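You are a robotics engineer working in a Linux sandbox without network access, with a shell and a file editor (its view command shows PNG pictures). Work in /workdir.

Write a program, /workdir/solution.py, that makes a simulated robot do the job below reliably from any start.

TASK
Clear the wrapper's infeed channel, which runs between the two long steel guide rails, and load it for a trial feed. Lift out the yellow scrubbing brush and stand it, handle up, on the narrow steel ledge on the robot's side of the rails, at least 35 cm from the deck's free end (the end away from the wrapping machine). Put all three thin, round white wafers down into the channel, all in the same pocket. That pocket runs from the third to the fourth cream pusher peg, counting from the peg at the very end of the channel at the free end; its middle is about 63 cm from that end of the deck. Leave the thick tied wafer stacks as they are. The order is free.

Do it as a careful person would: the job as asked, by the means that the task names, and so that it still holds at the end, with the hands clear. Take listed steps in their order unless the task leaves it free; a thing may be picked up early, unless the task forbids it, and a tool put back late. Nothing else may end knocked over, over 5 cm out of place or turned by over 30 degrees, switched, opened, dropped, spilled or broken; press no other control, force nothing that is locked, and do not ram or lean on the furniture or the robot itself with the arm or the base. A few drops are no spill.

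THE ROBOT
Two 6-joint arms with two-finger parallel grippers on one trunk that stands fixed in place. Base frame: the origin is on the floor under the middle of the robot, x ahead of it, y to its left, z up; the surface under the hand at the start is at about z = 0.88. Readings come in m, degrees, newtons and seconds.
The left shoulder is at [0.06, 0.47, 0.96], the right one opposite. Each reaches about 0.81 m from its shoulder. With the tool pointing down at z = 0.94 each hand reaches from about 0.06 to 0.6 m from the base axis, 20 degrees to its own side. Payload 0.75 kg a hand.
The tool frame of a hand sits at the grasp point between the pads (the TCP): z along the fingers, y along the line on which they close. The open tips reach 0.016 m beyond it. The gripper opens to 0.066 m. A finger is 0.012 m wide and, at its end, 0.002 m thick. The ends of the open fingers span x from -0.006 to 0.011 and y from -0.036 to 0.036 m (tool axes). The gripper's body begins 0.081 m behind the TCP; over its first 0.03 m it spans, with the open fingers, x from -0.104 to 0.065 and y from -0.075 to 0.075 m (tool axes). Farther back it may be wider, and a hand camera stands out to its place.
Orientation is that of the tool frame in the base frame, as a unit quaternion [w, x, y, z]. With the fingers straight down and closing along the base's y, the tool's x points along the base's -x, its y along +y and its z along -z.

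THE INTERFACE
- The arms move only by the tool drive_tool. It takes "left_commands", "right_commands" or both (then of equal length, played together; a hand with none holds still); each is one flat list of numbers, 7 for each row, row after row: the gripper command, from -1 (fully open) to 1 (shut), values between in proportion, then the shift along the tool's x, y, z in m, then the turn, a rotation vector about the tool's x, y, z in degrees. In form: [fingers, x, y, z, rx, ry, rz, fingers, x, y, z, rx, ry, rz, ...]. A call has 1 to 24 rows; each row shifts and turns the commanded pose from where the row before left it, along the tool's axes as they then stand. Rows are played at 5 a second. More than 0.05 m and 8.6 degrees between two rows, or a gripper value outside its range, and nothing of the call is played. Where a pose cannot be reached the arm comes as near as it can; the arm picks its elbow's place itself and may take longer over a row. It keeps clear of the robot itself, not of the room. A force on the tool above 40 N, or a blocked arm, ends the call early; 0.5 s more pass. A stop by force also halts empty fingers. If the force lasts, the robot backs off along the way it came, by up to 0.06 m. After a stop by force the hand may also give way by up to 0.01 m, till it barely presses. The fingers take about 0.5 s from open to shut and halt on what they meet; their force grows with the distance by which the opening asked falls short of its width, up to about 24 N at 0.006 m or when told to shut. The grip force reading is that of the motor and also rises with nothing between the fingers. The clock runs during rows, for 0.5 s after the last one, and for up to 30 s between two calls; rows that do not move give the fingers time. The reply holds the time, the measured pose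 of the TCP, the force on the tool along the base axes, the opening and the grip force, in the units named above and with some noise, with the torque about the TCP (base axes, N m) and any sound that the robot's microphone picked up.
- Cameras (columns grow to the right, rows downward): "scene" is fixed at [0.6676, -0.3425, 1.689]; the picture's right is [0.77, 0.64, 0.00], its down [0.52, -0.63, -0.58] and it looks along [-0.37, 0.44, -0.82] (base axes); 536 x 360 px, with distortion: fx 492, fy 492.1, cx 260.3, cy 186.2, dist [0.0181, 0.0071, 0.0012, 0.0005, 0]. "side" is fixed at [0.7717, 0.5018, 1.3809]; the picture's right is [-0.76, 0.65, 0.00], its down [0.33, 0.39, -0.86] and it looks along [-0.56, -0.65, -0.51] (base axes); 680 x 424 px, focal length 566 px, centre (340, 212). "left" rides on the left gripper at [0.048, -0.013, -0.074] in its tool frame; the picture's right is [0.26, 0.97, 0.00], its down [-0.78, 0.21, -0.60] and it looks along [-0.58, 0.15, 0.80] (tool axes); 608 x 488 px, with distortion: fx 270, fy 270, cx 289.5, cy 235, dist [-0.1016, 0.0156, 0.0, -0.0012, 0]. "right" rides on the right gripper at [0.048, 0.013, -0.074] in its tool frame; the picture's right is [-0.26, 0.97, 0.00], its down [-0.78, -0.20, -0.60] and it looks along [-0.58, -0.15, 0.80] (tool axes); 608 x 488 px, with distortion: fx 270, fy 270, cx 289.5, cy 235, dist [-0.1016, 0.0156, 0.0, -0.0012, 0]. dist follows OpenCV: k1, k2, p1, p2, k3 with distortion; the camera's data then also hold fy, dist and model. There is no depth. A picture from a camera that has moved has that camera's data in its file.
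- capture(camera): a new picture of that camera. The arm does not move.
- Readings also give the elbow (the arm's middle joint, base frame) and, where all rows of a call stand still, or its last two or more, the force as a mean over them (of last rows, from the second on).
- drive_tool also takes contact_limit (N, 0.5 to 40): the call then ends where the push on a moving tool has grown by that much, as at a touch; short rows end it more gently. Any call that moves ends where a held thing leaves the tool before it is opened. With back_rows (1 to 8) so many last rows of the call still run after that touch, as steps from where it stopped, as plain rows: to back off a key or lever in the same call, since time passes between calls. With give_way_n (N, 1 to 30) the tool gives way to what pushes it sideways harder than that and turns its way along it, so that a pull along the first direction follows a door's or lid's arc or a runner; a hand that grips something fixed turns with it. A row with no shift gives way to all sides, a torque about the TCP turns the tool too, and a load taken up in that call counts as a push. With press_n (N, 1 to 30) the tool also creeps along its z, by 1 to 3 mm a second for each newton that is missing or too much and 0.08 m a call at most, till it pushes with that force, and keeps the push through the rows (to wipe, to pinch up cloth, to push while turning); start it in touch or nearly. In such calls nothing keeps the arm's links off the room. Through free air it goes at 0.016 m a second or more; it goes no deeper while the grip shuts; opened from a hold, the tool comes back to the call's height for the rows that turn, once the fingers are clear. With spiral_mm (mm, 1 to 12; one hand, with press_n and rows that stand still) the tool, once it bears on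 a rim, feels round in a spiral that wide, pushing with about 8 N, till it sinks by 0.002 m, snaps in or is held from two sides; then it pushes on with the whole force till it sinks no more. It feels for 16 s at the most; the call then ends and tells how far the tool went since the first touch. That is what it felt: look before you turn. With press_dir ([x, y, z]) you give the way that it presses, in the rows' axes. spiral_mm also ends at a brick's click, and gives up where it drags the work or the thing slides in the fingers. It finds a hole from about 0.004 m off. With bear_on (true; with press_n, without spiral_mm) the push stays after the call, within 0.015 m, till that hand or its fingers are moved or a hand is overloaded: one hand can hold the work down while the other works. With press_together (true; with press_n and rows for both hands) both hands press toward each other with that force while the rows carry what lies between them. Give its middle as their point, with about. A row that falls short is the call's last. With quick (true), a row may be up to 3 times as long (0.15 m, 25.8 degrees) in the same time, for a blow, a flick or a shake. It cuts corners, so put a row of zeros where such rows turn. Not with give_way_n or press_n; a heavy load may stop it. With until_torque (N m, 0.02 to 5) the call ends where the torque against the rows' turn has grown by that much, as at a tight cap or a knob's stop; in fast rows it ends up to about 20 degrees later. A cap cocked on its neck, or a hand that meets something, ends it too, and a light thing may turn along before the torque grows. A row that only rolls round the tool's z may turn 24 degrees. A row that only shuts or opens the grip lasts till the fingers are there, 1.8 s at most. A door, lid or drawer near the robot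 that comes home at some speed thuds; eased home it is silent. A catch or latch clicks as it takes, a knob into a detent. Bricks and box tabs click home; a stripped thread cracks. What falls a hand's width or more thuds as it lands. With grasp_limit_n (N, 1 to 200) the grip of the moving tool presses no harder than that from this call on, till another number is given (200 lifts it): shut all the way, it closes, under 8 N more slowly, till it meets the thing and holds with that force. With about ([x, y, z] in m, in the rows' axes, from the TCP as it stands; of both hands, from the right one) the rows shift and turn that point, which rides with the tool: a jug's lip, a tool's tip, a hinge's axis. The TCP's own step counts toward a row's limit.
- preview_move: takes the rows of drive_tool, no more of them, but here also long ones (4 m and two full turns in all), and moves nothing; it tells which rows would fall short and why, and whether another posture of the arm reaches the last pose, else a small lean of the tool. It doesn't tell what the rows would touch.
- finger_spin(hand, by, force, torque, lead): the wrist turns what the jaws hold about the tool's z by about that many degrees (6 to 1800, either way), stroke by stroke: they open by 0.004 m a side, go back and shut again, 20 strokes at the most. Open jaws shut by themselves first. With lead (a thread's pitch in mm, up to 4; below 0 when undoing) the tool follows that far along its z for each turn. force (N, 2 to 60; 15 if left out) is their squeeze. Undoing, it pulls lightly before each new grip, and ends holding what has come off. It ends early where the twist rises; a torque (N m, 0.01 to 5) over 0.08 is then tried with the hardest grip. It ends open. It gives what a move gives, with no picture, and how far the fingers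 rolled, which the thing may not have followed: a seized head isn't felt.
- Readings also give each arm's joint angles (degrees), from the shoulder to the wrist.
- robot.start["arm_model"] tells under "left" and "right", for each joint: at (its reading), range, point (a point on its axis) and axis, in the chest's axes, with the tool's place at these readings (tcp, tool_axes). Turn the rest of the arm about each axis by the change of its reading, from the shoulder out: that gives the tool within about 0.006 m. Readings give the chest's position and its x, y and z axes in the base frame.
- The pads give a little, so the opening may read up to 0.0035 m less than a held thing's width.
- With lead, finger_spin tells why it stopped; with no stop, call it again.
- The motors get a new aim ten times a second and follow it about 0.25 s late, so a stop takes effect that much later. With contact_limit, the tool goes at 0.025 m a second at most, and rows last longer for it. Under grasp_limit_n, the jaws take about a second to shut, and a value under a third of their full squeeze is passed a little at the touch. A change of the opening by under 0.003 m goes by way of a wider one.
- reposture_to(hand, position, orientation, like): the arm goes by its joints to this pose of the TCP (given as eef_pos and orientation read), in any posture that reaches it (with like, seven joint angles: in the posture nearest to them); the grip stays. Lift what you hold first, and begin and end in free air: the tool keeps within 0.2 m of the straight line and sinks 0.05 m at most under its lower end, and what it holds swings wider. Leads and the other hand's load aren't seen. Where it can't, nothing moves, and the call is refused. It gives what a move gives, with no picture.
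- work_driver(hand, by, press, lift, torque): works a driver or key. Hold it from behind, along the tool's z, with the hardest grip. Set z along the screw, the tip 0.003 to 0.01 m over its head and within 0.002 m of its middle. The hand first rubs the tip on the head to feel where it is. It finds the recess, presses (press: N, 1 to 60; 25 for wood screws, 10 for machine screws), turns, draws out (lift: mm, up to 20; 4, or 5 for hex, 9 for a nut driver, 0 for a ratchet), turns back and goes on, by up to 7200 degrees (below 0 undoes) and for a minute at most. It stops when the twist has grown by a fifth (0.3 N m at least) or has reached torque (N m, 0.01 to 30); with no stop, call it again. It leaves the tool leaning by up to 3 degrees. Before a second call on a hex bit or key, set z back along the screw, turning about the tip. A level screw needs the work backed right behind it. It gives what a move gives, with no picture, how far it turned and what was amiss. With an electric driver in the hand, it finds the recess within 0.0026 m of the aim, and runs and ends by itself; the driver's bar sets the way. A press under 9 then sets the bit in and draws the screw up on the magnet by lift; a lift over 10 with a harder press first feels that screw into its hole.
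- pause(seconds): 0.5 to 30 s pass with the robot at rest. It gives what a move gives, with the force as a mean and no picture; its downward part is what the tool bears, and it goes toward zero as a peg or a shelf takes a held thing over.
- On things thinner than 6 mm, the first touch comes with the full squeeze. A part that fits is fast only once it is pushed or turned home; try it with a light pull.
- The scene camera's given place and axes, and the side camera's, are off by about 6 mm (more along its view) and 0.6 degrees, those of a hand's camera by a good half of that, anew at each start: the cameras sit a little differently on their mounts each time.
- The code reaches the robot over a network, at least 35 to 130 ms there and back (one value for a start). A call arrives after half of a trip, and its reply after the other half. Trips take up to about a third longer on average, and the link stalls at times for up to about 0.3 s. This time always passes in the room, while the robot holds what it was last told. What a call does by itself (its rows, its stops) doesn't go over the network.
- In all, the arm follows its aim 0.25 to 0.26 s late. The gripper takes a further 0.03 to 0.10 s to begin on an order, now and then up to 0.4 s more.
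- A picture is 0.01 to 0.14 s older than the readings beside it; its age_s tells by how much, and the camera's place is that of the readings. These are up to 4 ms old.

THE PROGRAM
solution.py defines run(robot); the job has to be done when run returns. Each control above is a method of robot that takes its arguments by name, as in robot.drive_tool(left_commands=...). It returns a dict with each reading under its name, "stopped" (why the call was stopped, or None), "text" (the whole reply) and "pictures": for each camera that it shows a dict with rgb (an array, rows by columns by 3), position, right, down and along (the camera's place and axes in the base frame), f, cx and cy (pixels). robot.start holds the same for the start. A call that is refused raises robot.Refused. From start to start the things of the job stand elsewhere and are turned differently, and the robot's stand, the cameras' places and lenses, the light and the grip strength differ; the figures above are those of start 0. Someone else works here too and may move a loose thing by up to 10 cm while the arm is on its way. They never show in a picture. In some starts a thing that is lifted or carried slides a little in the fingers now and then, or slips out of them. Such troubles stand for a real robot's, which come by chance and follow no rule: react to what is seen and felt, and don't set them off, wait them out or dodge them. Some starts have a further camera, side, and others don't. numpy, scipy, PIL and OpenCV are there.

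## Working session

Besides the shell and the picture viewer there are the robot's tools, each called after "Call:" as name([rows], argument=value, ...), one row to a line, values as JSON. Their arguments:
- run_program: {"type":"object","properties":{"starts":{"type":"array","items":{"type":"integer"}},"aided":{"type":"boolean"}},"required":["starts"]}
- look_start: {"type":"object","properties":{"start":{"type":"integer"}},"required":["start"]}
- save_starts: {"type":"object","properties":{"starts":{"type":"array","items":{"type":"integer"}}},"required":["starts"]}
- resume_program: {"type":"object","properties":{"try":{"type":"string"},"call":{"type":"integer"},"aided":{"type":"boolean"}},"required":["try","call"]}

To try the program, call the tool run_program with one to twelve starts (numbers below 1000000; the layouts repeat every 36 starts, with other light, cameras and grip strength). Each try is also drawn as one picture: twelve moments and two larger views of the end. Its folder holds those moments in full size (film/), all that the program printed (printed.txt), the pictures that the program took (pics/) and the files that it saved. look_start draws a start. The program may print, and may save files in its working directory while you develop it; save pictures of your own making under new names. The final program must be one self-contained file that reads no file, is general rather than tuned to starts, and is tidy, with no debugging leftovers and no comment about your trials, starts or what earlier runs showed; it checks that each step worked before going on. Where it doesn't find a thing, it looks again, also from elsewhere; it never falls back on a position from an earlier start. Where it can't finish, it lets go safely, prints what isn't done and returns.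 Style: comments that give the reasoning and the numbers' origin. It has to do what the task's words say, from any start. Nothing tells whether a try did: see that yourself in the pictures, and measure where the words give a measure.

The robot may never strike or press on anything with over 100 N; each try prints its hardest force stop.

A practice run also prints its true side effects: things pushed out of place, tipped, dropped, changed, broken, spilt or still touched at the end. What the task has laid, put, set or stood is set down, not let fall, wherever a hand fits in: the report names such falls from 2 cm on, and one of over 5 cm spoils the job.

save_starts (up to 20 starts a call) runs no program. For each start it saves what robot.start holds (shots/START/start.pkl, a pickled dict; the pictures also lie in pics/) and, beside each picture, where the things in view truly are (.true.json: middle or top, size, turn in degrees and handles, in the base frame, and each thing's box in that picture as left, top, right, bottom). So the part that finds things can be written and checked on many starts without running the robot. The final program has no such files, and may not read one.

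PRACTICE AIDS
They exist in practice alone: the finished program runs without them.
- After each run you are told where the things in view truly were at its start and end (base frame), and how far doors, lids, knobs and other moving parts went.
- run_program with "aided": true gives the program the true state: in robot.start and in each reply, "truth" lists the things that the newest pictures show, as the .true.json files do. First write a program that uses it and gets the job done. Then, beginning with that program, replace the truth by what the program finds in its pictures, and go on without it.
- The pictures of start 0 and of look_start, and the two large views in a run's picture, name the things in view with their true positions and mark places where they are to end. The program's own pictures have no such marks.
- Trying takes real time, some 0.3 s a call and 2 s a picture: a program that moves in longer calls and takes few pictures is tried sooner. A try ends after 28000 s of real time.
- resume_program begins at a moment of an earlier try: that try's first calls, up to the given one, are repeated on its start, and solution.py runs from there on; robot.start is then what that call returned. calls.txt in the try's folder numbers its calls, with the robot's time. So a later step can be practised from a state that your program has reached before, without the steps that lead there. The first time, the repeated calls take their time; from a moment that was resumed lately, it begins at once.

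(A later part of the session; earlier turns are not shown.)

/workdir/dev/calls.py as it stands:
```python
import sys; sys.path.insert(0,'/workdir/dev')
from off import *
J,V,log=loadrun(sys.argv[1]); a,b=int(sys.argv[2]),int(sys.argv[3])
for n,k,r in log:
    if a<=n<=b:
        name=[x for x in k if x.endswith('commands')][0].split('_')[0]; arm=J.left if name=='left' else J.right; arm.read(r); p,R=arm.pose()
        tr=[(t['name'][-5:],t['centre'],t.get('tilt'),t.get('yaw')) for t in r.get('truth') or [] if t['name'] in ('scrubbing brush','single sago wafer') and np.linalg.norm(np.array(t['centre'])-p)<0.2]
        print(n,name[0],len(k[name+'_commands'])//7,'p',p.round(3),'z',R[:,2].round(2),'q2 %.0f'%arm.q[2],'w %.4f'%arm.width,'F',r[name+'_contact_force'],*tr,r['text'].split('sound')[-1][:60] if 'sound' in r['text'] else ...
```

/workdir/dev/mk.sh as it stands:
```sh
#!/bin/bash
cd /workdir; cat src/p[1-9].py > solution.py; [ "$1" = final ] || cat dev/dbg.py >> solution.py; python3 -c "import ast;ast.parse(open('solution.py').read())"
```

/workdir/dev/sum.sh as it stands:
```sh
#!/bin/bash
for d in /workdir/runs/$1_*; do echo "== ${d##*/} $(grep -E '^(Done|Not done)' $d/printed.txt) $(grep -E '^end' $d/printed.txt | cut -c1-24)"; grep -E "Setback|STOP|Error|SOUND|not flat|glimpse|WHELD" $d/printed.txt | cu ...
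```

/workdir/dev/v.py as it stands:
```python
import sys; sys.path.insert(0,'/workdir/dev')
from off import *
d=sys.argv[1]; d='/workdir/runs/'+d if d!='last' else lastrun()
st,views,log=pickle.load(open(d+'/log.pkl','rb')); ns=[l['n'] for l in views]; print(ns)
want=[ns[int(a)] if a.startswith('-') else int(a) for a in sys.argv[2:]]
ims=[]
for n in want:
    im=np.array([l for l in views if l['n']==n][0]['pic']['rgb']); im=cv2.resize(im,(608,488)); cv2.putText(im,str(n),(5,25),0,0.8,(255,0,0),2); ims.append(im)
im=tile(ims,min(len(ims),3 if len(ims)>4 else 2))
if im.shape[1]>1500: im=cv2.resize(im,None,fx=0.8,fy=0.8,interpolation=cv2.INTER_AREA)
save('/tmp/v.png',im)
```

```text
                                                                                                                                                                                                                                                                                                                                                                                                                                                                                                                                                                                                                                                                                                                                                                                                                                                                                                                                                                                                                                                                                                                                                                                                                                                                                                                                                                                                                                                                                                                                                                                                                                                                                                                                                                             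                                                                                                                                                                                                                                                                                                                                                                                                                                                                                                                                                                                                                                                                                                                                                                                                                     .

start 378: the program ran to its end; ended at 401 s after 248 calls; force stops 0; side effects: none; picture: runs/026_start378/film.png
truly, at the start (base frame, m): scrubbing brush middle [0.6, -0.128, 0.922], turned 90.0 degrees; rear ledge top [0.405, 0.17, 0.88], turned 90.0 degrees; single sago wafer middle [0.422, 0.158, 0.882], turned -114.0 degrees; tail feed pocket top [0.6, -0.123, 0.88], turned 90.0 degrees; single sago wafer middle [0.361, -0.013, 0.882], turned 172.0 degrees; single sago wafer middle [0.374, -0.223, 0.882], turned 73.0 degrees; chain pusher middle [0.6, -0.23, 0.882], slid to -0.0 (shut -0.104, open 0.004); chain pusher middle [0.6, -0.015, 0.882], slid to -0.0 (shut -0.104, open 0.004); chain pusher middle [0.6, 0.2, 0.882], slid to -0.0 (shut -0.104, open 0.004); fanned tied wafer stack middle [0.6, 0.254, 0.916], turned 90.0 degrees; chain carrier middle [0.596, -0.112, 0.794], slid to 0.0 (shut -0.578, open 1.534); chain carrier middle [0.596, -0.23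, 0.794], slid to 0.0 (shut -0.46, open 1.653); chain carrier middle [0.596, 0.103, 0.794], slid to 0.0 (shut -0.793, open 1.32)
truly, at the end (base frame, m): scrubbing brush middle [0.434, -0.296, 0.922], turned 91.0 degrees; rear ledge top [0.405, 0.17, 0.88], turned 90.0 degrees; single sago wafer middle [0.598, -0.083, 0.891], turned -35.0 degrees; tail feed pocket top [0.6, -0.123, 0.88], turned 90.0 degrees; single sago wafer middle [0.599, -0.085, 0.887], turned -107.0 degrees; single sago wafer middle [0.598, -0.086, 0.882], turned 154.0 degrees; medium tied wafer stack middle [0.4, 0.55, 0.917], turned 90.0 degrees; long tied wafer stack middle [0.4, 0.7, 0.917], turned 90.0 degrees; long tied wafer stack middle [0.6, 0.467, 0.916], turned 90.0 degrees; chain pusher middle [0.6, -0.445, 0.882], slid to -0.0 (shut -0.104, open 0.004); chain pusher middle [0.6, 0.415, 0.882], slid to -0.0 (shut -0.104, open 0.004)
truly, parts that move: chain pusher slides from -104 (shut) to 4 (open) mm: -0 at the start, -0 to -0 on the way, -0 at the end; chain carrier slides from -578 (shut) to 1534 (open) mm: 0 at the start, 0 to 0 on the way, 0 at the end; chain carrier slides from -460 (shut) to 1653 (open) mm: 0 at the start, 0 to 0 on the way, 0 at the end; chain carrier slides from -793 (shut) to 1320 (open) mm: 0 at the start, 0 to 0 on the way, 0 at the end; sliding guide rail slides from 0 (shut) to 30 (open) mm: 0 at the start, 0 to 0 on the way, 0 at the end; chain carrier slides from -675 (shut) to 1438 (open) mm: 0 at the start, 0 to 0 on the way, 0 at the end; chain carrier slides from -244 (shut) to 1868 (open) mm: 0 at the start, 0 to 0 on the way, 0 at the end; chain pusher slides from -95 (shut) to 13 (open) mm: -0 at the start, -0 to -0 on the way, -0 at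 the end
                                                                                                                                                                                                                                                                                                                                                                                                                                                                                                                                                                                                                                                                                                                                                                                                                                                                                                                                                                                                                                                                                                                                                                                                                                                                                                                                                                                                                                                                                                                                                                                                                                                                                                                                                                                                                                                                                                                                                                                                                                                                                                                                                                                                                                                                                                                                                                                                                                                                                       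                                                                                                           .

start 379: the program ran to its end; ended at 463 s after 265 calls; force stops 0; side effects: none; picture: runs/026_start379/film.png
truly, at the start (base frame, m): scrubbing brush middle [0.55, 0.022, 0.922], turned 90.0 degrees; rear ledge top [0.355, 0.32, 0.88], turned 90.0 degrees; single sago wafer middle [0.36, 0.116, 0.882], turned 23.0 degrees; tail feed pocket top [0.55, 0.027, 0.88], turned 90.0 degrees; single sago wafer middle [0.371, -0.114, 0.882], turned 26.0 degrees; single sago wafer middle [0.312, -0.242, 0.882], turned 44.0 degrees; chain pusher middle [0.55, 0.135, 0.882], slid to -0.0 (shut -0.104, open 0.004); chain pusher middle [0.55, -0.08, 0.882], slid to -0.0 (shut -0.104, open 0.004); chain pusher middle [0.55, -0.295, 0.882], slid to -0.0 (shut -0.104, open 0.004); chain pusher middle [0.55, 0.35, 0.882], slid to -0.0 (shut -0.104, open 0.004); chain carrier middle [0.546, -0.08, 0.794], slid to 0.0 (shut -0.46, open 1.653); chain carrier middle [0.546, -0.177, 0.794], slid to 0.0 (shut -0.363, open 1.749); chain carrier middle [0.546, 0.253, 0.794], slid to 0.0 (shut -0.793, open 1.32); fanned tied wafer stack middle [0.55, 0.404, 0.916], turned 90.0 degrees
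truly, at the end (base frame, m): scrubbing brush middle [0.387, 0.295, 0.922], turned 90.0 degrees; rear ledge top [0.355, 0.32, 0.88], turned 90.0 degrees; single sago wafer middle [0.551, -0.018, 0.882], turned -51.0 degrees; tail feed pocket top [0.55, 0.027, 0.88], turned 90.0 degrees; single sago wafer middle [0.547, -0.011, 0.887], turned -55.0 degrees; single sago wafer middle [0.548, -0.01, 0.891], turned -35.0 degrees; fanned tied wafer stack middle [0.55, 0.404, 0.916], turned 90.0 degrees; medium tied wafer stack middle [0.35, 0.7, 0.917], turned 90.0 degrees; long tied wafer stack middle [0.55, 0.617, 0.916], turned 90.0 degrees; chain pusher middle [0.55, -0.509, 0.873], slid to -0.0 (shut -0.095, open 0.013); chain pusher middle [0.55, 0.35, 0.882], slid to -0.0 (shut -0.104, open 0.004); sliding guide rail middle [0.623, 0.387, 0.903], slid to 0.0 (shut 0.0, open 0.03); chain pusher middle [0.55, -0.295, 0.882], slid to -0.0 (shut -0.104, open 0.004)
truly, parts that move: chain pusher slides from -104 (shut) to 4 (open) mm: -0 at the start, -0 to -0 on the way, -0 at the end; chain carrier slides from -460 (shut) to 1653 (open) mm: 0 at the start, 0 to 0 on the way, 0 at the end; chain carrier slides from -363 (shut) to 1749 (open) mm: 0 at the start, 0 to 0 on the way, 0 at the end; chain carrier slides from -793 (shut) to 1320 (open) mm: 0 at the start, 0 to 0 on the way, 0 at the end; sliding guide rail slides from 0 (shut) to 30 (open) mm: 0 at the start, 0 to 0 on the way, 0 at the end; chain carrier slides from -890 (shut) to 1223 (open) mm: 0 at the start, 0 to 0 on the way, 0 at the end; chain pusher slides from -95 (shut) to 13 (open) mm: -0 at the start, -0 to -0 on the way, -0 at the end; tail clamp knob turns from 0 (shut) to 180 (open) degrees: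 0 at the start, 0 to 0 on the way, 0 at the end
                                                                                                                                                                                                                                                                                                                                                                                                                                                                                                                                                                                                                                                                                                                                                                                                                                                                                                                                                                                                                                                                                                                                                                                                                                                                                                                                                                                                                                                                                                                                                                                                                                                                                                                                                                                                                                                                                                                                                                                                                                                                                                                                                                                                                                                                                                                                                                                                                                               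                                                                                                                                                   .

start 380: the program ran to its end; ended at 433 s after 271 calls; force stops 0; side effects: none; picture: runs/026_start380/film.png
truly, at the start (base frame, m): scrubbing brush middle [0.6, -0.078, 0.922], turned 90.0 degrees; rear ledge top [0.405, 0.22, 0.88], turned 90.0 degrees; single sago wafer middle [0.378, 0.194, 0.882], turned 134.0 degrees; single sago wafer middle [0.422, 0.064, 0.882], turned -99.0 degrees; single sago wafer middle [0.362, -0.103, 0.882], turned 107.0 degrees; chain pusher middle [0.6, -0.608, 0.873], slid to -0.0 (shut -0.095, open 0.013); chain pusher middle [0.6, 0.035, 0.882], slid to -0.0 (shut -0.104, open 0.004); chain pusher middle [0.6, 0.25, 0.882], slid to -0.0 (shut -0.104, open 0.004); fanned tied wafer stack middle [0.6, 0.304, 0.916], turned 90.0 degrees
truly, at the end (base frame, m): scrubbing brush middle [0.434, -0.246, 0.922], turned 90.0 degrees; rear ledge top [0.405, 0.22, 0.88], turned 90.0 degrees; single sago wafer middle [0.6, -0.034, 0.887], turned -145.0 degrees; tail feed pocket top [0.6, -0.073, 0.88], turned 90.0 degrees; single sago wafer middle [0.599, -0.034, 0.891], turned -1.0 degrees; single sago wafer middle [0.598, -0.036, 0.882], turned -174.0 degrees; medium tied wafer stack middle [0.4, 0.6, 0.917], turned 90.0 degrees; long tied wafer stack middle [0.6, 0.517, 0.916], turned 90.0 degrees; long tied wafer stack middle [0.4, 0.75, 0.917], turned 90.0 degrees; chain pusher middle [0.6, 0.465, 0.882], slid to -0.0 (shut -0.104, open 0.004); chain pusher middle [0.6, -0.395, 0.882], slid to -0.0 (shut -0.104, open 0.004); fanned tied wafer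 stack middle [0.6, 0.304, 0.916], turned 90.0 degrees
truly, parts that move: chain pusher slides from -95 (shut) to 13 (open) mm: -0 at the start, -0 to -0 on the way, -0 at the end; chain pusher slides from -104 (shut) to 4 (open) mm: -0 at the start, -0 to -0 on the way, -0 at the end; sliding guide rail slides from 0 (shut) to 30 (open) mm: 0 at the start, 0 to 0 on the way, 0 at the end; chain carrier slides from -890 (shut) to 1223 (open) mm: 0 at the start, 0 to 0 on the way, 0 at the end; chain carrier slides from -460 (shut) to 1653 (open) mm: 0 at the start, 0 to 0 on the way, 0 at the end; chain carrier slides from -363 (shut) to 1749 (open) mm: 0 at the start, 0 to 0 on the way, 0 at the end; chain carrier slides from -244 (shut) to 1868 (open) mm: 0 at the start, 0 to 0 on the way, 0 at the end; chain carrier slides from -148 (shut) to 1965 (open) mm: 0 at the start, 0 to 0 on the way, 0 at the end
                                                                                                                                                                                                                                                                                                                                                                                                                                                                                                                                                                                                                                                                                                                                                                                                                                                                                                                                                                                                                                                                                                                                                                                                                                                                                                                                                                                                                                                                                                                                  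                                                                                                                                                                                                                                                                                                                                                                                                                                                                                                                                                                                                                                                                                                                                                                                                                                                                                                                                                                                                                                                                .

start 381: the program ran to its end; ended at 393 s after 250 calls; force stops 0; side effects: none; picture: runs/026_start381/film.png
truly, at the start (base frame, m): scrubbing brush middle [0.6, -0.228, 0.922], turned 90.0 degrees; rear ledge top [0.405, 0.07, 0.88], turned 90.0 degrees; single sago wafer middle [0.45, 0.006, 0.882], turned -119.0 degrees; tail feed pocket top [0.6, -0.223, 0.88], turned 90.0 degrees; single sago wafer middle [0.369, -0.136, 0.882], turned -6.0 degrees; single sago wafer middle [0.402, -0.244, 0.882], turned -179.0 degrees; medium tied wafer stack middle [0.4, 0.45, 0.917], turned 90.0 degrees; long tied wafer stack middle [0.4, 0.6, 0.917], turned 90.0 degrees; long tied wafer stack middle [0.6, 0.367, 0.916], turned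 90.0 degrees; chain pusher middle [0.6, 0.53, 0.882], slid to -0.0 (shut -0.104, open 0.004); short tied wafer stack middle [0.6, 0.63, 0.916], turned 90.0 degrees; chain pusher middle [0.6, -0.33, 0.882], slid to -0.0 (shut -0.104, open 0.004); chain pusher middle [0.6, 0.315, 0.882], slid to -0.0 (shut -0.104, open 0.004); chain pusher middle [0.6, -0.115, 0.882], slid to -0.0 (shut -0.104, open 0.004); chain carrier middle [0.596, -0.33, 0.794], slid to 0.0 (shut -0.46, open 1.653); chain pusher middle [0.6, -0.545, 0.882], slid to -0.0 (shut -0.104, open 0.004)
truly, at the end (base frame, m): scrubbing brush middle [0.437, -0.395, 0.922], turned 91.0 degrees; rear ledge top [0.405, 0.07, 0.88], turned 90.0 degrees; single sago wafer middle [0.602, -0.184, 0.891], turned -36.0 degrees; tail feed pocket top [0.6, -0.223, 0.88], turned 90.0 degrees; single sago wafer middle [0.601, -0.171, 0.887], turned 71.0 degrees; single sago wafer middle [0.599, -0.184, 0.882], turned -99.0 degrees; medium tied wafer stack middle [0.4, 0.45, 0.917], turned 90.0 degrees; long tied wafer stack middle [0.4, 0.6, 0.917], turned 90.0 degrees; long tied wafer stack middle [0.6, 0.367, 0.916], turned 90.0 degrees; short tied wafer stack middle [0.6, 0.63, 0.916], turned 90.0 degrees; chain pusher middle [0.6, 0.53, 0.882], slid to -0.0 (shut -0.104, open 0.004); chain pusher middle [0.6, -0.545, 0.882], slid to -0.0 (shut -0.104, open 0.004)
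truly, parts that move: chain pusher slides from -104 (shut) to 4 (open) mm: -0 at the start, -0 to -0 on the way, -0 at the end; chain carrier slides from -460 (shut) to 1653 (open) mm: 0 at the start, 0 to 0 on the way, 0 at the end; chain carrier slides from -578 (shut) to 1534 (open) mm: 0 at the start, 0 to 0 on the way, 0 at the end; chain carrier slides from -363 (shut) to 1749 (open) mm: 0 at the start, 0 to 0 on the way, 0 at the end; sliding guide rail slides from 0 (shut) to 30 (open) mm: 0 at the start, 0 to 0 on the way, 0 at the end; chain carrier slides from -890 (shut) to 1223 (open) mm: 0 at the start, 0 to 0 on the way, 0 at the end; chain pusher slides from -4 (shut) to 104 (open) mm: -0 at the start, -0 to -0 on the way, -0 at the end; chain pusher slides from -95 (shut) to 13 (open) mm: -0 at the start, -0 to -0 on the way, -0 at the end
                                                                                                                                                                                                                                                                                                                                                                                                                                                                                                                                                                                                                                                                                                                                                                                                                                                                                                                                                                                                                                                                                                                                                                                                                                                                                                                                                                                                                                                                                                                                                                                         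                                                                                                                                                                                                                                                                                                                                                                                                                                                                                                                                                                                                                                                                                                                                                                                                                                                                                                                                                                                                         .

start 384: the program ran to its end; ended at 422 s after 257 calls; force stops 0; side effects: none; picture: runs/026_start384/film.png
truly, at the start (base frame, m): scrubbing brush middle [0.544, -0.091, 0.922], turned -91.0 degrees; rear ledge top [0.355, 0.22, 0.88], turned 90.0 degrees; single sago wafer middle [0.38, 0.139, 0.882], turned 98.0 degrees; tail feed pocket top [0.55, -0.073, 0.88], turned 90.0 degrees; single sago wafer middle [0.355, 0.035, 0.882], turned 90.0 degrees; single sago wafer middle [0.341, -0.061, 0.882], turned -161.0 degrees; chain pusher middle [0.55, -0.608, 0.873], slid to -0.0 (shut -0.095, open 0.013); chain pusher middle [0.55, 0.035, 0.882], slid to -0.0 (shut -0.104, open 0.004); chain pusher middle [0.55, 0.25, 0.882], slid to -0.0 (shut -0.104, open 0.004); fanned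 tied wafer stack middle [0.55, 0.304, 0.916], turned 90.0 degrees; chain carrier middle [0.545, 0.035, 0.794], slid to 0.0 (shut -0.675, open 1.438); sliding guide rail middle [0.623, 0.288, 0.903], slid to 0.0 (shut 0.0, open 0.03)
truly, at the end (base frame, m): scrubbing brush middle [0.387, -0.246, 0.922], turned -90.0 degrees; rear ledge top [0.355, 0.22, 0.88], turned 90.0 degrees; single sago wafer middle [0.548, -0.037, 0.891], turned -179.0 degrees; tail feed pocket top [0.55, -0.073, 0.88], turned 90.0 degrees; single sago wafer middle [0.548, -0.035, 0.887], turned 170.0 degrees; single sago wafer middle [0.55, -0.035, 0.882], turned -77.0 degrees; medium tied wafer stack middle [0.35, 0.6, 0.917], turned 90.0 degrees; long tied wafer stack middle [0.55, 0.517, 0.916], turned 90.0 degrees; chain pusher middle [0.55, 0.465, 0.882], slid to -0.0 (shut -0.104, open 0.004); chain pusher middle [0.55, -0.395, 0.882], slid to -0.0 (shut -0.104, open 0.004); fanned tied wafer stack middle [0.55, 0.304, 0.916], turned 90.0 degrees; long tied wafer stack middle [0.35, 0.75, 0.917], turned 90.0 degrees; chain pusher middle [0.55, -0.608, 0.873], slid to -0.0 (shut -0.095, open 0.013)
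truly, parts that move: chain pusher slides from -95 (shut) to 13 (open) mm: -0 at the start, -0 to -0 on the way, -0 at the end; chain pusher slides from -104 (shut) to 4 (open) mm: -0 at the start, -0 to -0 on the way, -0 at the end; chain carrier slides from -675 (shut) to 1438 (open) mm: 0 at the start, 0 to 0 on the way, 0 at the end; sliding guide rail slides from 0 (shut) to 30 (open) mm: 0 at the start, 0 to 0 on the way, 0 at the end; chain carrier slides from -148 (shut) to 1965 (open) mm: 0 at the start, 0 to 0 on the way, 0 at the end; chain carrier slides from -363 (shut) to 1749 (open) mm: 0 at the start, 0 to 0 on the way, 0 at the end; tail clamp knob turns from 0 (shut) to 180 (open) degrees: 0 at the start, 0 to 0 on the way, 0 at the end; chain carrier slides from -244 (shut) to 1868 (open) mm: 0 at the start, 0 to 0 on the way, 0 at the end
                                                                                                                                                                                                                                                                                                                                                                                                                                                                                                                                                                                                                                                                                                                                                                                                                                                                                                                                                                                                                                                                                                                                                                                                                                                                                                                                                                                                                                                                                                                                                                                       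                                                                                                                                                                                                                                                                                                                                                                                                                                                                                                                                                                                                                                                                                                                                                                                                                                                                                                                                                                                                           .

start 386: the program ran to its end; ended at 457 s after 275 calls; force stops 0; side effects: none; picture: runs/026_start386/film.png
truly, at the start (base frame, m): scrubbing brush middle [0.55, 0.122, 0.922], turned 90.0 degrees; rear ledge top [0.355, 0.42, 0.88], turned 90.0 degrees; single sago wafer middle [0.402, 0.114, 0.882], turned 119.0 degrees; tail feed pocket top [0.55, 0.127, 0.88], turned 90.0 degrees; single sago wafer middle [0.399, -0.055, 0.882], turned 92.0 degrees; single sago wafer middle [0.386, -0.207, 0.882], turned 59.0 degrees; chain pusher middle [0.55, 0.235, 0.882], slid to -0.0 (shut -0.104, open 0.004); chain pusher middle [0.55, 0.02, 0.882], slid to -0.0 (shut -0.104, open 0.004); chain pusher middle [0.55, -0.195, 0.882], slid to -0.0 (shut -0.104, open 0.004); chain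 carrier middle [0.546, 0.138, 0.794], slid to 0.0 (shut -0.578, open 1.534); chain carrier middle [0.546, 0.235, 0.794], slid to 0.0 (shut -0.675, open 1.438); chain carrier middle [0.546, -0.077, 0.794], slid to 0.0 (shut -0.363, open 1.749); chain carrier middle [0.546, -0.195, 0.794], slid to 0.0 (shut -0.244, open 1.868); chain pusher middle [0.55, 0.45, 0.882], slid to -0.0 (shut -0.104, open 0.004)
truly, at the end (base frame, m): scrubbing brush middle [0.385, 0.4, 0.922], turned 91.0 degrees; rear ledge top [0.355, 0.42, 0.88], turned 90.0 degrees; single sago wafer middle [0.547, 0.091, 0.882], turned 39.0 degrees; tail feed pocket top [0.55, 0.127, 0.88], turned 90.0 degrees; single sago wafer middle [0.548, 0.088, 0.887], turned 12.0 degrees; single sago wafer middle [0.548, 0.089, 0.891], turned -21.0 degrees; fanned tied wafer stack middle [0.55, 0.504, 0.916], turned 90.0 degrees; chain pusher middle [0.55, 0.45, 0.882], slid to -0.0 (shut -0.104, open 0.004); chain pusher middle [0.55, -0.409, 0.873], slid to -0.0 (shut -0.095, open 0.013); sliding guide rail middle [0.623, 0.487, 0.903], slid to 0.0 (shut 0.0, open 0.03)
truly, parts that move: chain pusher slides from -104 (shut) to 4 (open) mm: -0 at the start, -0 to -0 on the way, -0 at the end; chain carrier slides from -578 (shut) to 1534 (open) mm: 0 at the start, 0 to 0 on the way, 0 at the end; chain carrier slides from -675 (shut) to 1438 (open) mm: 0 at the start, 0 to 0 on the way, 0 at the end; chain carrier slides from -363 (shut) to 1749 (open) mm: 0 at the start, 0 to 0 on the way, 0 at the end; chain carrier slides from -244 (shut) to 1868 (open) mm: 0 at the start, 0 to 0 on the way, 0 at the end; sliding guide rail slides from 0 (shut) to 30 (open) mm: 0 at the start, 0 to 0 on the way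, 0 at the end; chain pusher slides from -95 (shut) to 13 (open) mm: -0 at the start, -0 to -0 on the way, -0 at the end; chain carrier slides from -148 (shut) to 1965 (open) mm: 0 at the start, 0 to 0 on the way, 0 at the end
                                                                                                                                                                                                                                                                                                                                                                                                                                                                                                                                                                                                                                                                                                                                                                                                                                                                                                                                                                                                                                                                                                                                                                                                                                                                                                                                                                                                                                                                                                                                                                                                                                                                                                                                                                                                                                                                                                                                                                                                                                                                                                                                                                                                                                                             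                                                                                                                                                                                                                                                                                                                                     .

start 387: the program ran to its end; ended at 491 s after 282 calls; force stops 0; side effects: none; picture: runs/026_start387/film.png
truly, at the start (base frame, m): scrubbing brush middle [0.55, 0.022, 0.922], turned 90.0 degrees; rear ledge top [0.355, 0.32, 0.88], turned 90.0 degrees; single sago wafer middle [0.352, 0.098, 0.882], turned 18.0 degrees; tail feed pocket top [0.55, 0.027, 0.88], turned 90.0 degrees; single sago wafer middle [0.386, -0.034, 0.882], turned 128.0 degrees; single sago wafer middle [0.359, -0.275, 0.882], turned 83.0 degrees; chain pusher middle [0.55, 0.135, 0.882], slid to -0.0 (shut -0.104, open 0.004); chain pusher middle [0.55, -0.08, 0.882], slid to -0.0 (shut -0.104, open 0.004); chain pusher middle [0.55, -0.295, 0.882], slid to -0.0 (shut -0.104, open 0.004); chain pusher middle [0.55, 0.35, 0.882], slid to -0.0 (shut -0.104, open 0.004); fanned tied wafer stack middle [0.55, 0.404, 0.916], turned 90.0 degrees
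truly, at the end (base frame, m): scrubbing brush middle [0.388, 0.298, 0.922], turned 91.0 degrees; rear ledge top [0.355, 0.32, 0.88], turned 90.0 degrees; single sago wafer middle [0.549, -0.008, 0.882], turned -62.0 degrees; tail feed pocket top [0.55, 0.027, 0.88], turned 90.0 degrees; single sago wafer middle [0.553, -0.022, 0.887], turned 52.0 degrees; single sago wafer middle [0.552, -0.014, 0.891], turned 4.0 degrees; fanned tied wafer stack middle [0.55, 0.404, 0.916], turned 90.0 degrees; medium tied wafer stack middle [0.35, 0.7, 0.917], turned 90.0 degrees; long tied wafer stack middle [0.55, 0.617, 0.916], turned 90.0 degrees; chain pusher middle [0.55, 0.565, 0.882], slid to -0.0 (shut -0.104, open 0.004); chain pusher middle [0.55, -0.509, 0.873], slid to -0.0 (shut -0.095, open 0.013); chain pusher middle [0.55, 0.35, 0.882], slid to -0.0 (shut -0.104, open 0.004); sliding guide rail middle [0.623, 0.387, 0.903], slid to 0.0 (shut 0.0, open 0.03); wafer crumb middle [0.452, 0.162, 0.926], turned 95.0 degrees; chain pusher middle [0.55, -0.295, 0.882], slid to -0.0 (shut -0.104, open 0.004)
truly, parts that move: chain pusher slides from -104 (shut) to 4 (open) mm: -0 at the start, -0 to -0 on the way, -0 at the end; sliding guide rail slides from 0 (shut) to 30 (open) mm: 0 at the start, 0 to 0 on the way, 0 at the end; chain pusher slides from -95 (shut) to 13 (open) mm: -0 at the start, -0 to -0 on the way, -0 at the end; tail clamp knob turns from 0 (shut) to 180 (open) degrees: 0 at the start, 0 to 0 on the way, 0 at the end; chain carrier slides from -793 (shut) to 1320 (open) mm: 0 at the start, 0 to 0 on the way, 0 at the end; chain carrier slides from -363 (shut) to 1749 (open) mm: 0 at the start, 0 to 0 on the way, 0 at the end; chain carrier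 slides from -675 (shut) to 1438 (open) mm: 0 at the start, 0 to 0 on the way, 0 at the end; chain pusher slides from -4 (shut) to 104 (open) mm: -0 at the start, -0 to -0 on the way, -0 at the end
                                                                                                                                                                                                                                                                                                                                                                                                                                                                                                                                                                                                                                                                                                                                                                                                                                                                                                                                                                                                                                                                                                                                                                                                                                                                                                                                                                                                                                                                                                                                                                                                                                                                                                                                                                                                                                                                                                                                                                                                                                                                                                                                                                                                                                                                                          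                                                                                                                                                                                                                                                                                                        .
```

```bash
cd /workdir; dev/sum.sh 026; dev/mk.sh final; cp solution.py solution_v3.py; rm -rf src_v3; cp -r src src_v3; dev/mk.sh; cat dev/brushonly.sh dev/drop.py dev/bs.sh; cat dev/wdrop.py
```

```text
== 026_start364 Done. end 435 s, 253 calls    
== 026_start367 Done. end 382 s, 230 calls    
== 026_start370 Done. end 419 s, 238 calls    
== 026_start371 Done. end 453 s, 284 calls    
== 026_start374 Done. end 513 s, 307 calls    
      2 Setback: the brush cannot be carried on
== 026_start378 Done. end 401 s, 248 calls    
== 026_start379 Done. end 462 s, 265 calls    
== 026_start380 Done. end 433 s, 271 calls    
      1 Setback: a wafer is not where it was
== 026_start381 Done. end 392 s, 250 calls    
== 026_start384 Done. end 422 s, 257 calls    
== 026_start386 Done. end 457 s, 275 calls    
== 026_start387 Done. end 490 s, 282 calls    
#!/bin/bash
cd /workdir; dev/mk.sh; python3 - "$@" <<'P'
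import sys
s=open('solution.py').read()
a="""            if not job.brush_stands():
                job.attempt(job.move_brush, 4)
"""
assert a in s
s=s.replace(a,"""            job.attempt(job.move_brush, 3)
            return
""")
if sys.argv[1:]: s+='SEED=%s\n'%sys.argv[2]+open('dev/%s.py'%sys.argv[1]).read()
open('solution.py','w').write(s)
P
import random as _rd
_follow = Arm.follow; _D = dict(n=0)
def _dfollow(self, path, **k):
    if self.load is not None and self.width > 0.012 and not k:
        _D['n'] += 1
        if _D['n'] == 2:
            cut = _rd.Random(int(self.q[0] * 1000) + SEED).randint(1, len(path) - 2); print('   INJECT at', cut, 'of', len(path), self.pose(path[cut])[0])
            _follow(self, path[:cut], rest=0)
            try: _follow(self, path[cut:cut + 1], grip=grip_for(0.026), rest=2, touching=True); self.set_grip(1, touching=True)
            except Setback as s: print(s)
            raise Setback('injected drop')
    return _follow(self, path, **k)
Arm.follow = _dfollow
#!/bin/bash
for d in /workdir/runs/$1_*; do echo "== ${d##*/} $(grep -E '^end' $d/printed.txt | cut -c1-24)"; python3 - $d <<'P'
import sys,re
last=None
for l in open(sys.argv[1]+'/printed.txt'):
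    l=l.rstrip()
    if 'TRUE brush' in l: last=l.strip()
    elif re.search('INJECT|Setback|MOVE|Error|STOP|File',l): print(l[:150])
    elif '   brush X' in l: print(l[:100],'|',last[11:])
P
done
import random as _rd
_follow = Arm.follow; _D = dict(n=0)
def _dfollow(self, path, **k):
    if self.load is not None and 0.001 < self.width < 0.012 and not k and len(path) > 12:
        _D['n'] += 1
        if _D['n'] in (1, 3):
            cut = int(len(path) * _rd.Random(int(self.q[0] * 1000) + SEED).uniform(LO, HI)); print('   INJECT at', cut, 'of', len(path), self.pose(path[cut])[0] - [_G['job'].cx, _G['job'].y0, 0])
            _follow(self, path[:cut], rest=0)
            try: _follow(self, path[cut:cut + 1], grip=grip_for(0.014), rest=6, touching=True); self.set_grip(1, touching=True)
            except Setback as s: print(s)
            raise Setback('injected drop')
    return _follow(self, path, **k)
Arm.follow = _dfollow
```

View /workdir/runs/026_start374/film.png

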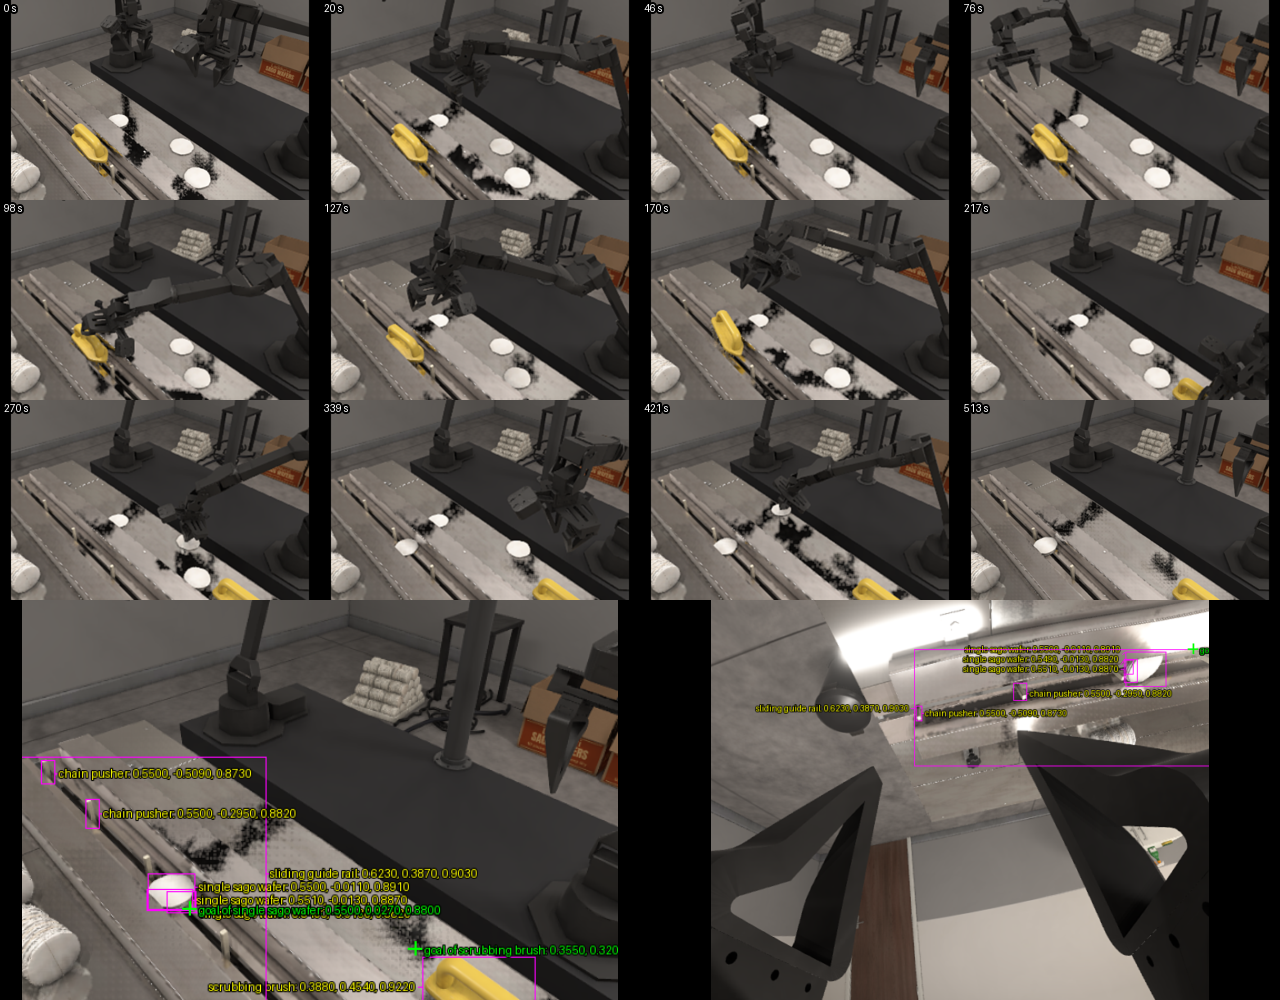

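```bash
cd /workdir; grep -v "^ *$" runs/026_start374/printed.txt | sed -n 1,45p | cut -c1-170; sed -n 150,275p src/p4.py
```

```text
   0.0 #0 >survey
cx y0 0.5468570059095368 0.028000000000000413 wafers [[0.3176 0.1941],[ 0.3926 -0.0479]]
left [-0.544 -0.207  0.103  2.157  0.273 -0.73   0.249 -0.178  0.218 -0.108  0.033 -0.003  0.004  0.003 -0.001  0.006  0.   ]
right [-1.318  0.664 -0.287  5.052 -0.103 -3.14   0.108  0.197  0.131  0.175  0.003 -0.001  0.     0.001  0.001 -0.006  0.005]
  64.6 #40 >move_brush
  64.6 #40  >find_brush
   brush X 0.001 [0.547 0.021 0.922] [0. 1. 0.] [0. 0. 1.]
  75.7 #46  >search_ledge 3
  92.0 #55  >carry_brush {32}
   MOVE left w 0.022 op 0.048 d12 [ 0.31 -0.64 -0.71] -> [0.381 0.457 0.894] x [-0.  1.  0.] up [-0. -0.  1.] [6, 14, 25, 2]
   MOVE left w 0.022 op 0.048 d12 [ 0.31 -0.64 -0.71] -> [0.381 0.457 0.894] x [-0.  1.  0.] up [-0. -0.  1.] [6, 14, 25, 2]
   HELD up [0.38 0.3  0.88] slide [-13.   0.  22.] w 0.0233
Setback: the brush cannot be carried on
 103.7 #63 >recover
 121.7 #70 >move_brush
 121.7 #70  >find_brush
   brush X 0.012 [0.559 0.016 0.922] [-0.07  1.    0.  ] [0. 0. 1.]
 129.8 #76  >search_ledge 3
 129.8 #76  >carry_brush {32}
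   MOVE left w 0.022 op 0.048 d12 [ 0.36 -0.61 -0.71] -> [0.381 0.457 0.894] x [-0.  1.  0.] up [-0. -0.  1.] [6, 14, 25, 2]
   MOVE left w 0.022 op 0.048 d12 [ 0.36 -0.61 -0.71] -> [0.381 0.457 0.894] x [-0.  1.  0.] up [-0. -0.  1.] [6, 14, 25, 2]
   HELD up [0.36 0.38 0.85] slide [-15.   0.  19.] w 0.0225
Setback: the brush cannot be carried on
 143.3 #85 >recover
 161.0 #94 >move_brush
 161.0 #94  >find_brush
   brush X -0.013 [0.534 0.    0.939] [ 0.14  0.95 -0.29] [-0.18  0.31  0.93]
 174.9 #102  >search_ledge 3
 174.9 #102  >carry_brush {32}
   MOVE left w 0.022 op 0.048 d16 [ 0.17 -0.74 -0.66] -> [0.381 0.457 0.894] x [-0.  1.  0.] up [-0. -0.  1.] [7, 14, 26, 2]
   MOVE left w 0.022 op 0.048 d16 [ 0.17 -0.74 -0.66] -> [0.381 0.457 0.894] x [-0.  1.  0.] up [-0. -0.  1.] [7, 14, 26, 2]
   HELD up [-0.18  0.26  0.95] slide [3. 0. 2.] w 0.0204
   HELD up [ 0.01 -0.05  1.  ] slide [3. 0. 2.] w 0.0204
   HELD up [-0.01 -0.06  1.  ] slide [3. 0. 2.] w 0.0204
   HELD up [-0.   -0.05  1.  ] slide [3. 0. 2.] w 0.0204
 224.9 #128   >find_brush
   brush X -0.161 [0.386 0.458 0.922] [0.02 1.   0.  ] [0. 0. 1.]
 232.9 #134 >load_wafer
 232.9 #134  >bring_to_edge
 232.9 #134   >slide left [[0.3179 0.1936],[0.2829 0.2   ]] <(3, 3)> [ 42.2219   4.4952 103.3866   1.7459  64.7676  52.9808]
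 239.2 #136    <find_wafer [[0.3172 0.1953],V136]
 252.7 #148    <find_wafer [[0.2849 0.1964],V148]
 252.7 #148   <slide [[0.2849 0.1964],V148]
 252.7 #148   >find_brush
   brush X -0.161 [0.386 0.458 0.922] [0.02 1.   0.  ] [0. 0. 1.]
# The brush's yellow parts: x runs toward its pointed end, z up from the bristle tips.
# The back is a plate (half its width along x), the handle a tube about this line.
BRUSH_OUTLINE = np.array([(-0.081, 0.0175), (-0.073, 0.0235), (0.04, 0.031), (0.063, 0.022), (0.081, 0.003)])
BRUSH_TUBE = subdivide([[-0.062, 0, 0.045], [-0.062, 0, 0.065], [-0.054, 0, BRUSH_HANDLE],
                        [0.034, 0, BRUSH_HANDLE], [0.045, 0, 0.065], [0.045, 0, 0.045]], 0.007)
# For clearances it is two boxes: the body, which is bristles and back, and the handle's arch.
BRUSH_BOXES = np.array([[[-0.082, -0.03, 0.0], [0.082, 0.03, 0.038]],
                        [[-0.075, -0.012, 0.038], [0.058, 0.012, BRUSH_TOP]]])
BRUSH_PARTS = [box_skin(low, high, 0.024) for low, high in BRUSH_BOXES]
BRUSH_SKIN = np.vstack(BRUSH_PARTS)


def brush_overlap(view, p, R):
    """Yellow pixels less other pixels within the brush's outline, were it at this pose; and their count."""
    rays, values = view.yellow_rays
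    eye, to_brush = (view.eye - p) @ R, (view.axes.T @ R).astype(np.float32)

    def meets(rays, centres, radius):
        d = np.atleast_2d(centres) - eye
        return (rays @ (to_brush @ d.T).astype(np.float32)
                > np.sqrt(np.maximum((d * d).sum(axis=1) - radius ** 2, 0))).any(axis=1)

    def crosses(rays, z):
        reach = (z - eye[2]) / np.where(rays[:, 2], rays[:, 2], 1e-9)
        x, y = (eye[:2] + rays[:, :2] * reach[:, None]).T
        return (reach > 0) & (np.abs(y) < np.interp(x, *BRUSH_OUTLINE.T, left=0, right=0))

    near = meets(rays, UP * BRUSH_MIDDLE, 0.085) | (np.linalg.norm(eye) < 0.15)
    rays, values = rays[near], values[near]
    inside = meets(rays, BRUSH_TUBE, 0.012)
    rays = rays @ to_brush
    inside |= crosses(rays, 0.029) | crosses(rays, 0.036)
    if eye[2] < 0.0:        # from beneath, the bristles hide what is behind them
        inside &= ~(crosses(rays, 0.005) | crosses(rays, 0.018))
    return 9 * float(values[inside].sum()), 9 * int(inside.sum())


def yellow_patch(view):
    """Points, at the brush's height, of the largest yellow patch about the machine."""
    step = 0.004
    points = grid((0.15, 0.95), (-0.9, 0.9), step, DECK + BRUSH_MIDDLE + 0.008)
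    mask = (view.look_up(view.yellow, points) > 0.3) & (view.steepness(points) > 0.35)
    mask = cv2.morphologyEx(mask.astype(np.uint8), cv2.MORPH_CLOSE, np.ones((3, 3), np.uint8))
    count, labels, stats, _ = cv2.connectedComponentsWithStats(mask)
    # The brush covers about 0.01 square metres; allow for a part hidden and for a slanted view.
    sizes = [area if 0.003 < area * step ** 2 < 0.04 else 0 for area in stats[1:, cv2.CC_STAT_AREA]]
    return points[labels == 1 + np.argmax(sizes)] if count > 1 and max(sizes) else None


def climb(score, x, steps, halvings=3):
    """Pattern search for the highest score."""
    best, steps = score(x), np.array(steps, float)
    for _ in range(halvings + 1):
        better = True
        while better:
            better = False
            for move in np.vstack([np.diag(steps), -np.diag(steps)]):
                if move.any() and (value := score(x + move)) > best:
                    x, best, better = x + move, value, True
        steps /= 2
    return x, best


def brush_pose(x):
    """Pose from (x, y, z of its middle, heading, roll about its length, pitch)."""
    R = turn(2, x[3]) @ turn(1, x[5]) @ turn(0, x[4])
    return x[:3] - R[:, 2] * BRUSH_MIDDLE, R


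def fit_brush(views):
    """Pose of the brush that best explains the yellow in views from several sides, and how well (0 to 1)."""
    seen = [(view, patch) for view in views if (patch := yellow_patch(view)) is not None]
    if len(seen) < 2:
        return None, 0.0
    patch = max((patch for _, patch in seen), key=len)
    length = np.linalg.svd(patch - patch.mean(axis=0), full_matrices=False)[2][0]
    heading = np.degrees(np.arctan2(length[1], length[0]))
    # The search starts where the lines of sight to the patches come closest.
    rays = [unit(patch.mean(axis=0) - view.eye) for view, patch in seen]
    aside = [np.eye(3) - np.outer(ray, ray) for ray in rays]
    middle = np.linalg.lstsq(sum(aside), sum(M @ view.eye for M, (view, _) in zip(aside, seen)), rcond=None)[0]

    def score(x):
        return sum(brush_overlap(view, *brush_pose(x))[0] for view in views)

    def best(height, rolls, steps):
        return max((climb(score, np.r_[middle[:2], height, heading + flip, roll, 0], steps)
                    for flip in (0, 180) for roll in rolls), key=lambda fit: fit[1])

    standing = best(DECK + BRUSH_MIDDLE, [0], [0.008, 0.008, 0, 8, 0, 0])
    fallen = best(middle[2] - 0.005, [0, 50, -50, 105, -105, 180], [0.008, 0.008, 0.008, 8, 16, 8])
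    # Three more freedoms always fit a little better, so they have to fit clearly better.
    x, match = fallen if fallen[1] > 1.06 * standing[1] else standing
    pose = brush_pose(x)
    return pose, match / max(1, sum(brush_overlap(view, *pose)[1] for view in views))


def fit_held_brush(view, hold):
    """The brush's pose in the tool's axes, found afresh from hold, the one it had last.

    Between the pads it can only slide, roll about its handle and swing about the closing line.
    """
    tool_p, tool_R = view.arm.pose(view.q)
    along = hold[1][:, 0]
    outward = unit(np.cross(along, [0, 1.0, 0]))

    def pose(x):
        R = turn(1, x[3]) @ hold[1] @ turn(0, x[2])
        return hold[0] + (hold[1] - R)[:, 2] * BRUSH_HANDLE + outward * x[0] + along * x[1], R

    def score(x):
        p, R = pose(x)
        match, _ = brush_overlap(view, tool_p + tool_R @ p, tool_R @ R)
        # Seen so close, a slide along the handle hardly shows; a pixel or two of width must pay for it.
        return match - 1e5 * abs(x[1])

    fits = [climb(score, np.array([0, 0, roll, 0.0]), [0.006, 0.008, 10, 6], 2) for roll in (0, -25, 25)]
    return pose(max(fits, key=lambda fit: fit[1])[0])
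```

```bash
cd /workdir/dev; python3 calls.py 026_start374 56 66 | cut -c1-220; python3 v.py 026_start374 56 59 63 77 80 85
```

```text
56 l 15 p [0.533 0.054 1.009] z [ 0.31 -0.64 -0.7 ] q2 65 w 0.0660 F [0.8, -0.7, 6.4] 
58 l 5 p [0.54  0.035 0.972] z [ 0.32 -0.64 -0.7 ] q2 64 w 0.0480 F [-16.6, 13.5, -0.7] 
60 l 6 p [0.552 0.013 0.947] z [ 0.32 -0.64 -0.7 ] q2 56 w 0.0480 F [-18.7, 16.4, -0.5] 
61 l 4 p [0.552 0.012 0.947] z [ 0.31 -0.64 -0.7 ] q2 56 w 0.0222 F [-10.8, 9.0, 0.8] 
62 l 8 p [0.551 0.014 1.007] z [ 0.31 -0.63 -0.72] q2 46 w 0.0233 F [-10.1, 9.7, -8.7] 
64 l 13 p [0.555 0.011 0.98 ] z [ 0.33 -0.65 -0.68] q2 53 w 0.0230 F [13.3, -10.2, 11.9] 
65 l 4 p [0.557 0.012 0.977] z [ 0.33 -0.66 -0.68] q2 53 w 0.0227 F [18.6, -12.7, 14.0] 
66 l 4 p [0.556 0.011 0.977] z [ 0.34 -0.66 -0.67] q2 54 w 0.0227 F [17.7, -13.1, 14.6] 
[3, 5, 7, 9, 11, 13, 15, 17, 19, 23, 25, 27, 29, 31, 33, 35, 37, 40, 42, 44, 46, 48, 50, 52, 55, 57, 59, 63, 72, 74, 76, 78, 81, 85, 96, 98, 100, 102, 105, 107, 111, 113, 116, 118, 130, 132, 134, 136, 140, 148, 150, 152, 154, 156, 159, 168, 177, 184, 186, 188, 197, 200, 202, 204, 206, 209, 221, 232, 239, 241, 245, 248, 257, 259, 261, 263, 271, 282, 289, 293, 295, 297, 300, 302, 304, 306]Traceback (most recent call last):
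  File "/workdir/dev/v.py", line 8, in <module>
    im=np.array([l for l in views if l['n']==n][0]['pic']['rgb']); im=cv2.resize(im,(608,488)); cv2.putText(im,str(n),(5,25),0,0.8,(255,0,0),2); ims.append(im)
                ~~~~~~~~~~~~~~~~~~~~~~~~~~~~~~~^^^
IndexError: list index out of range
```

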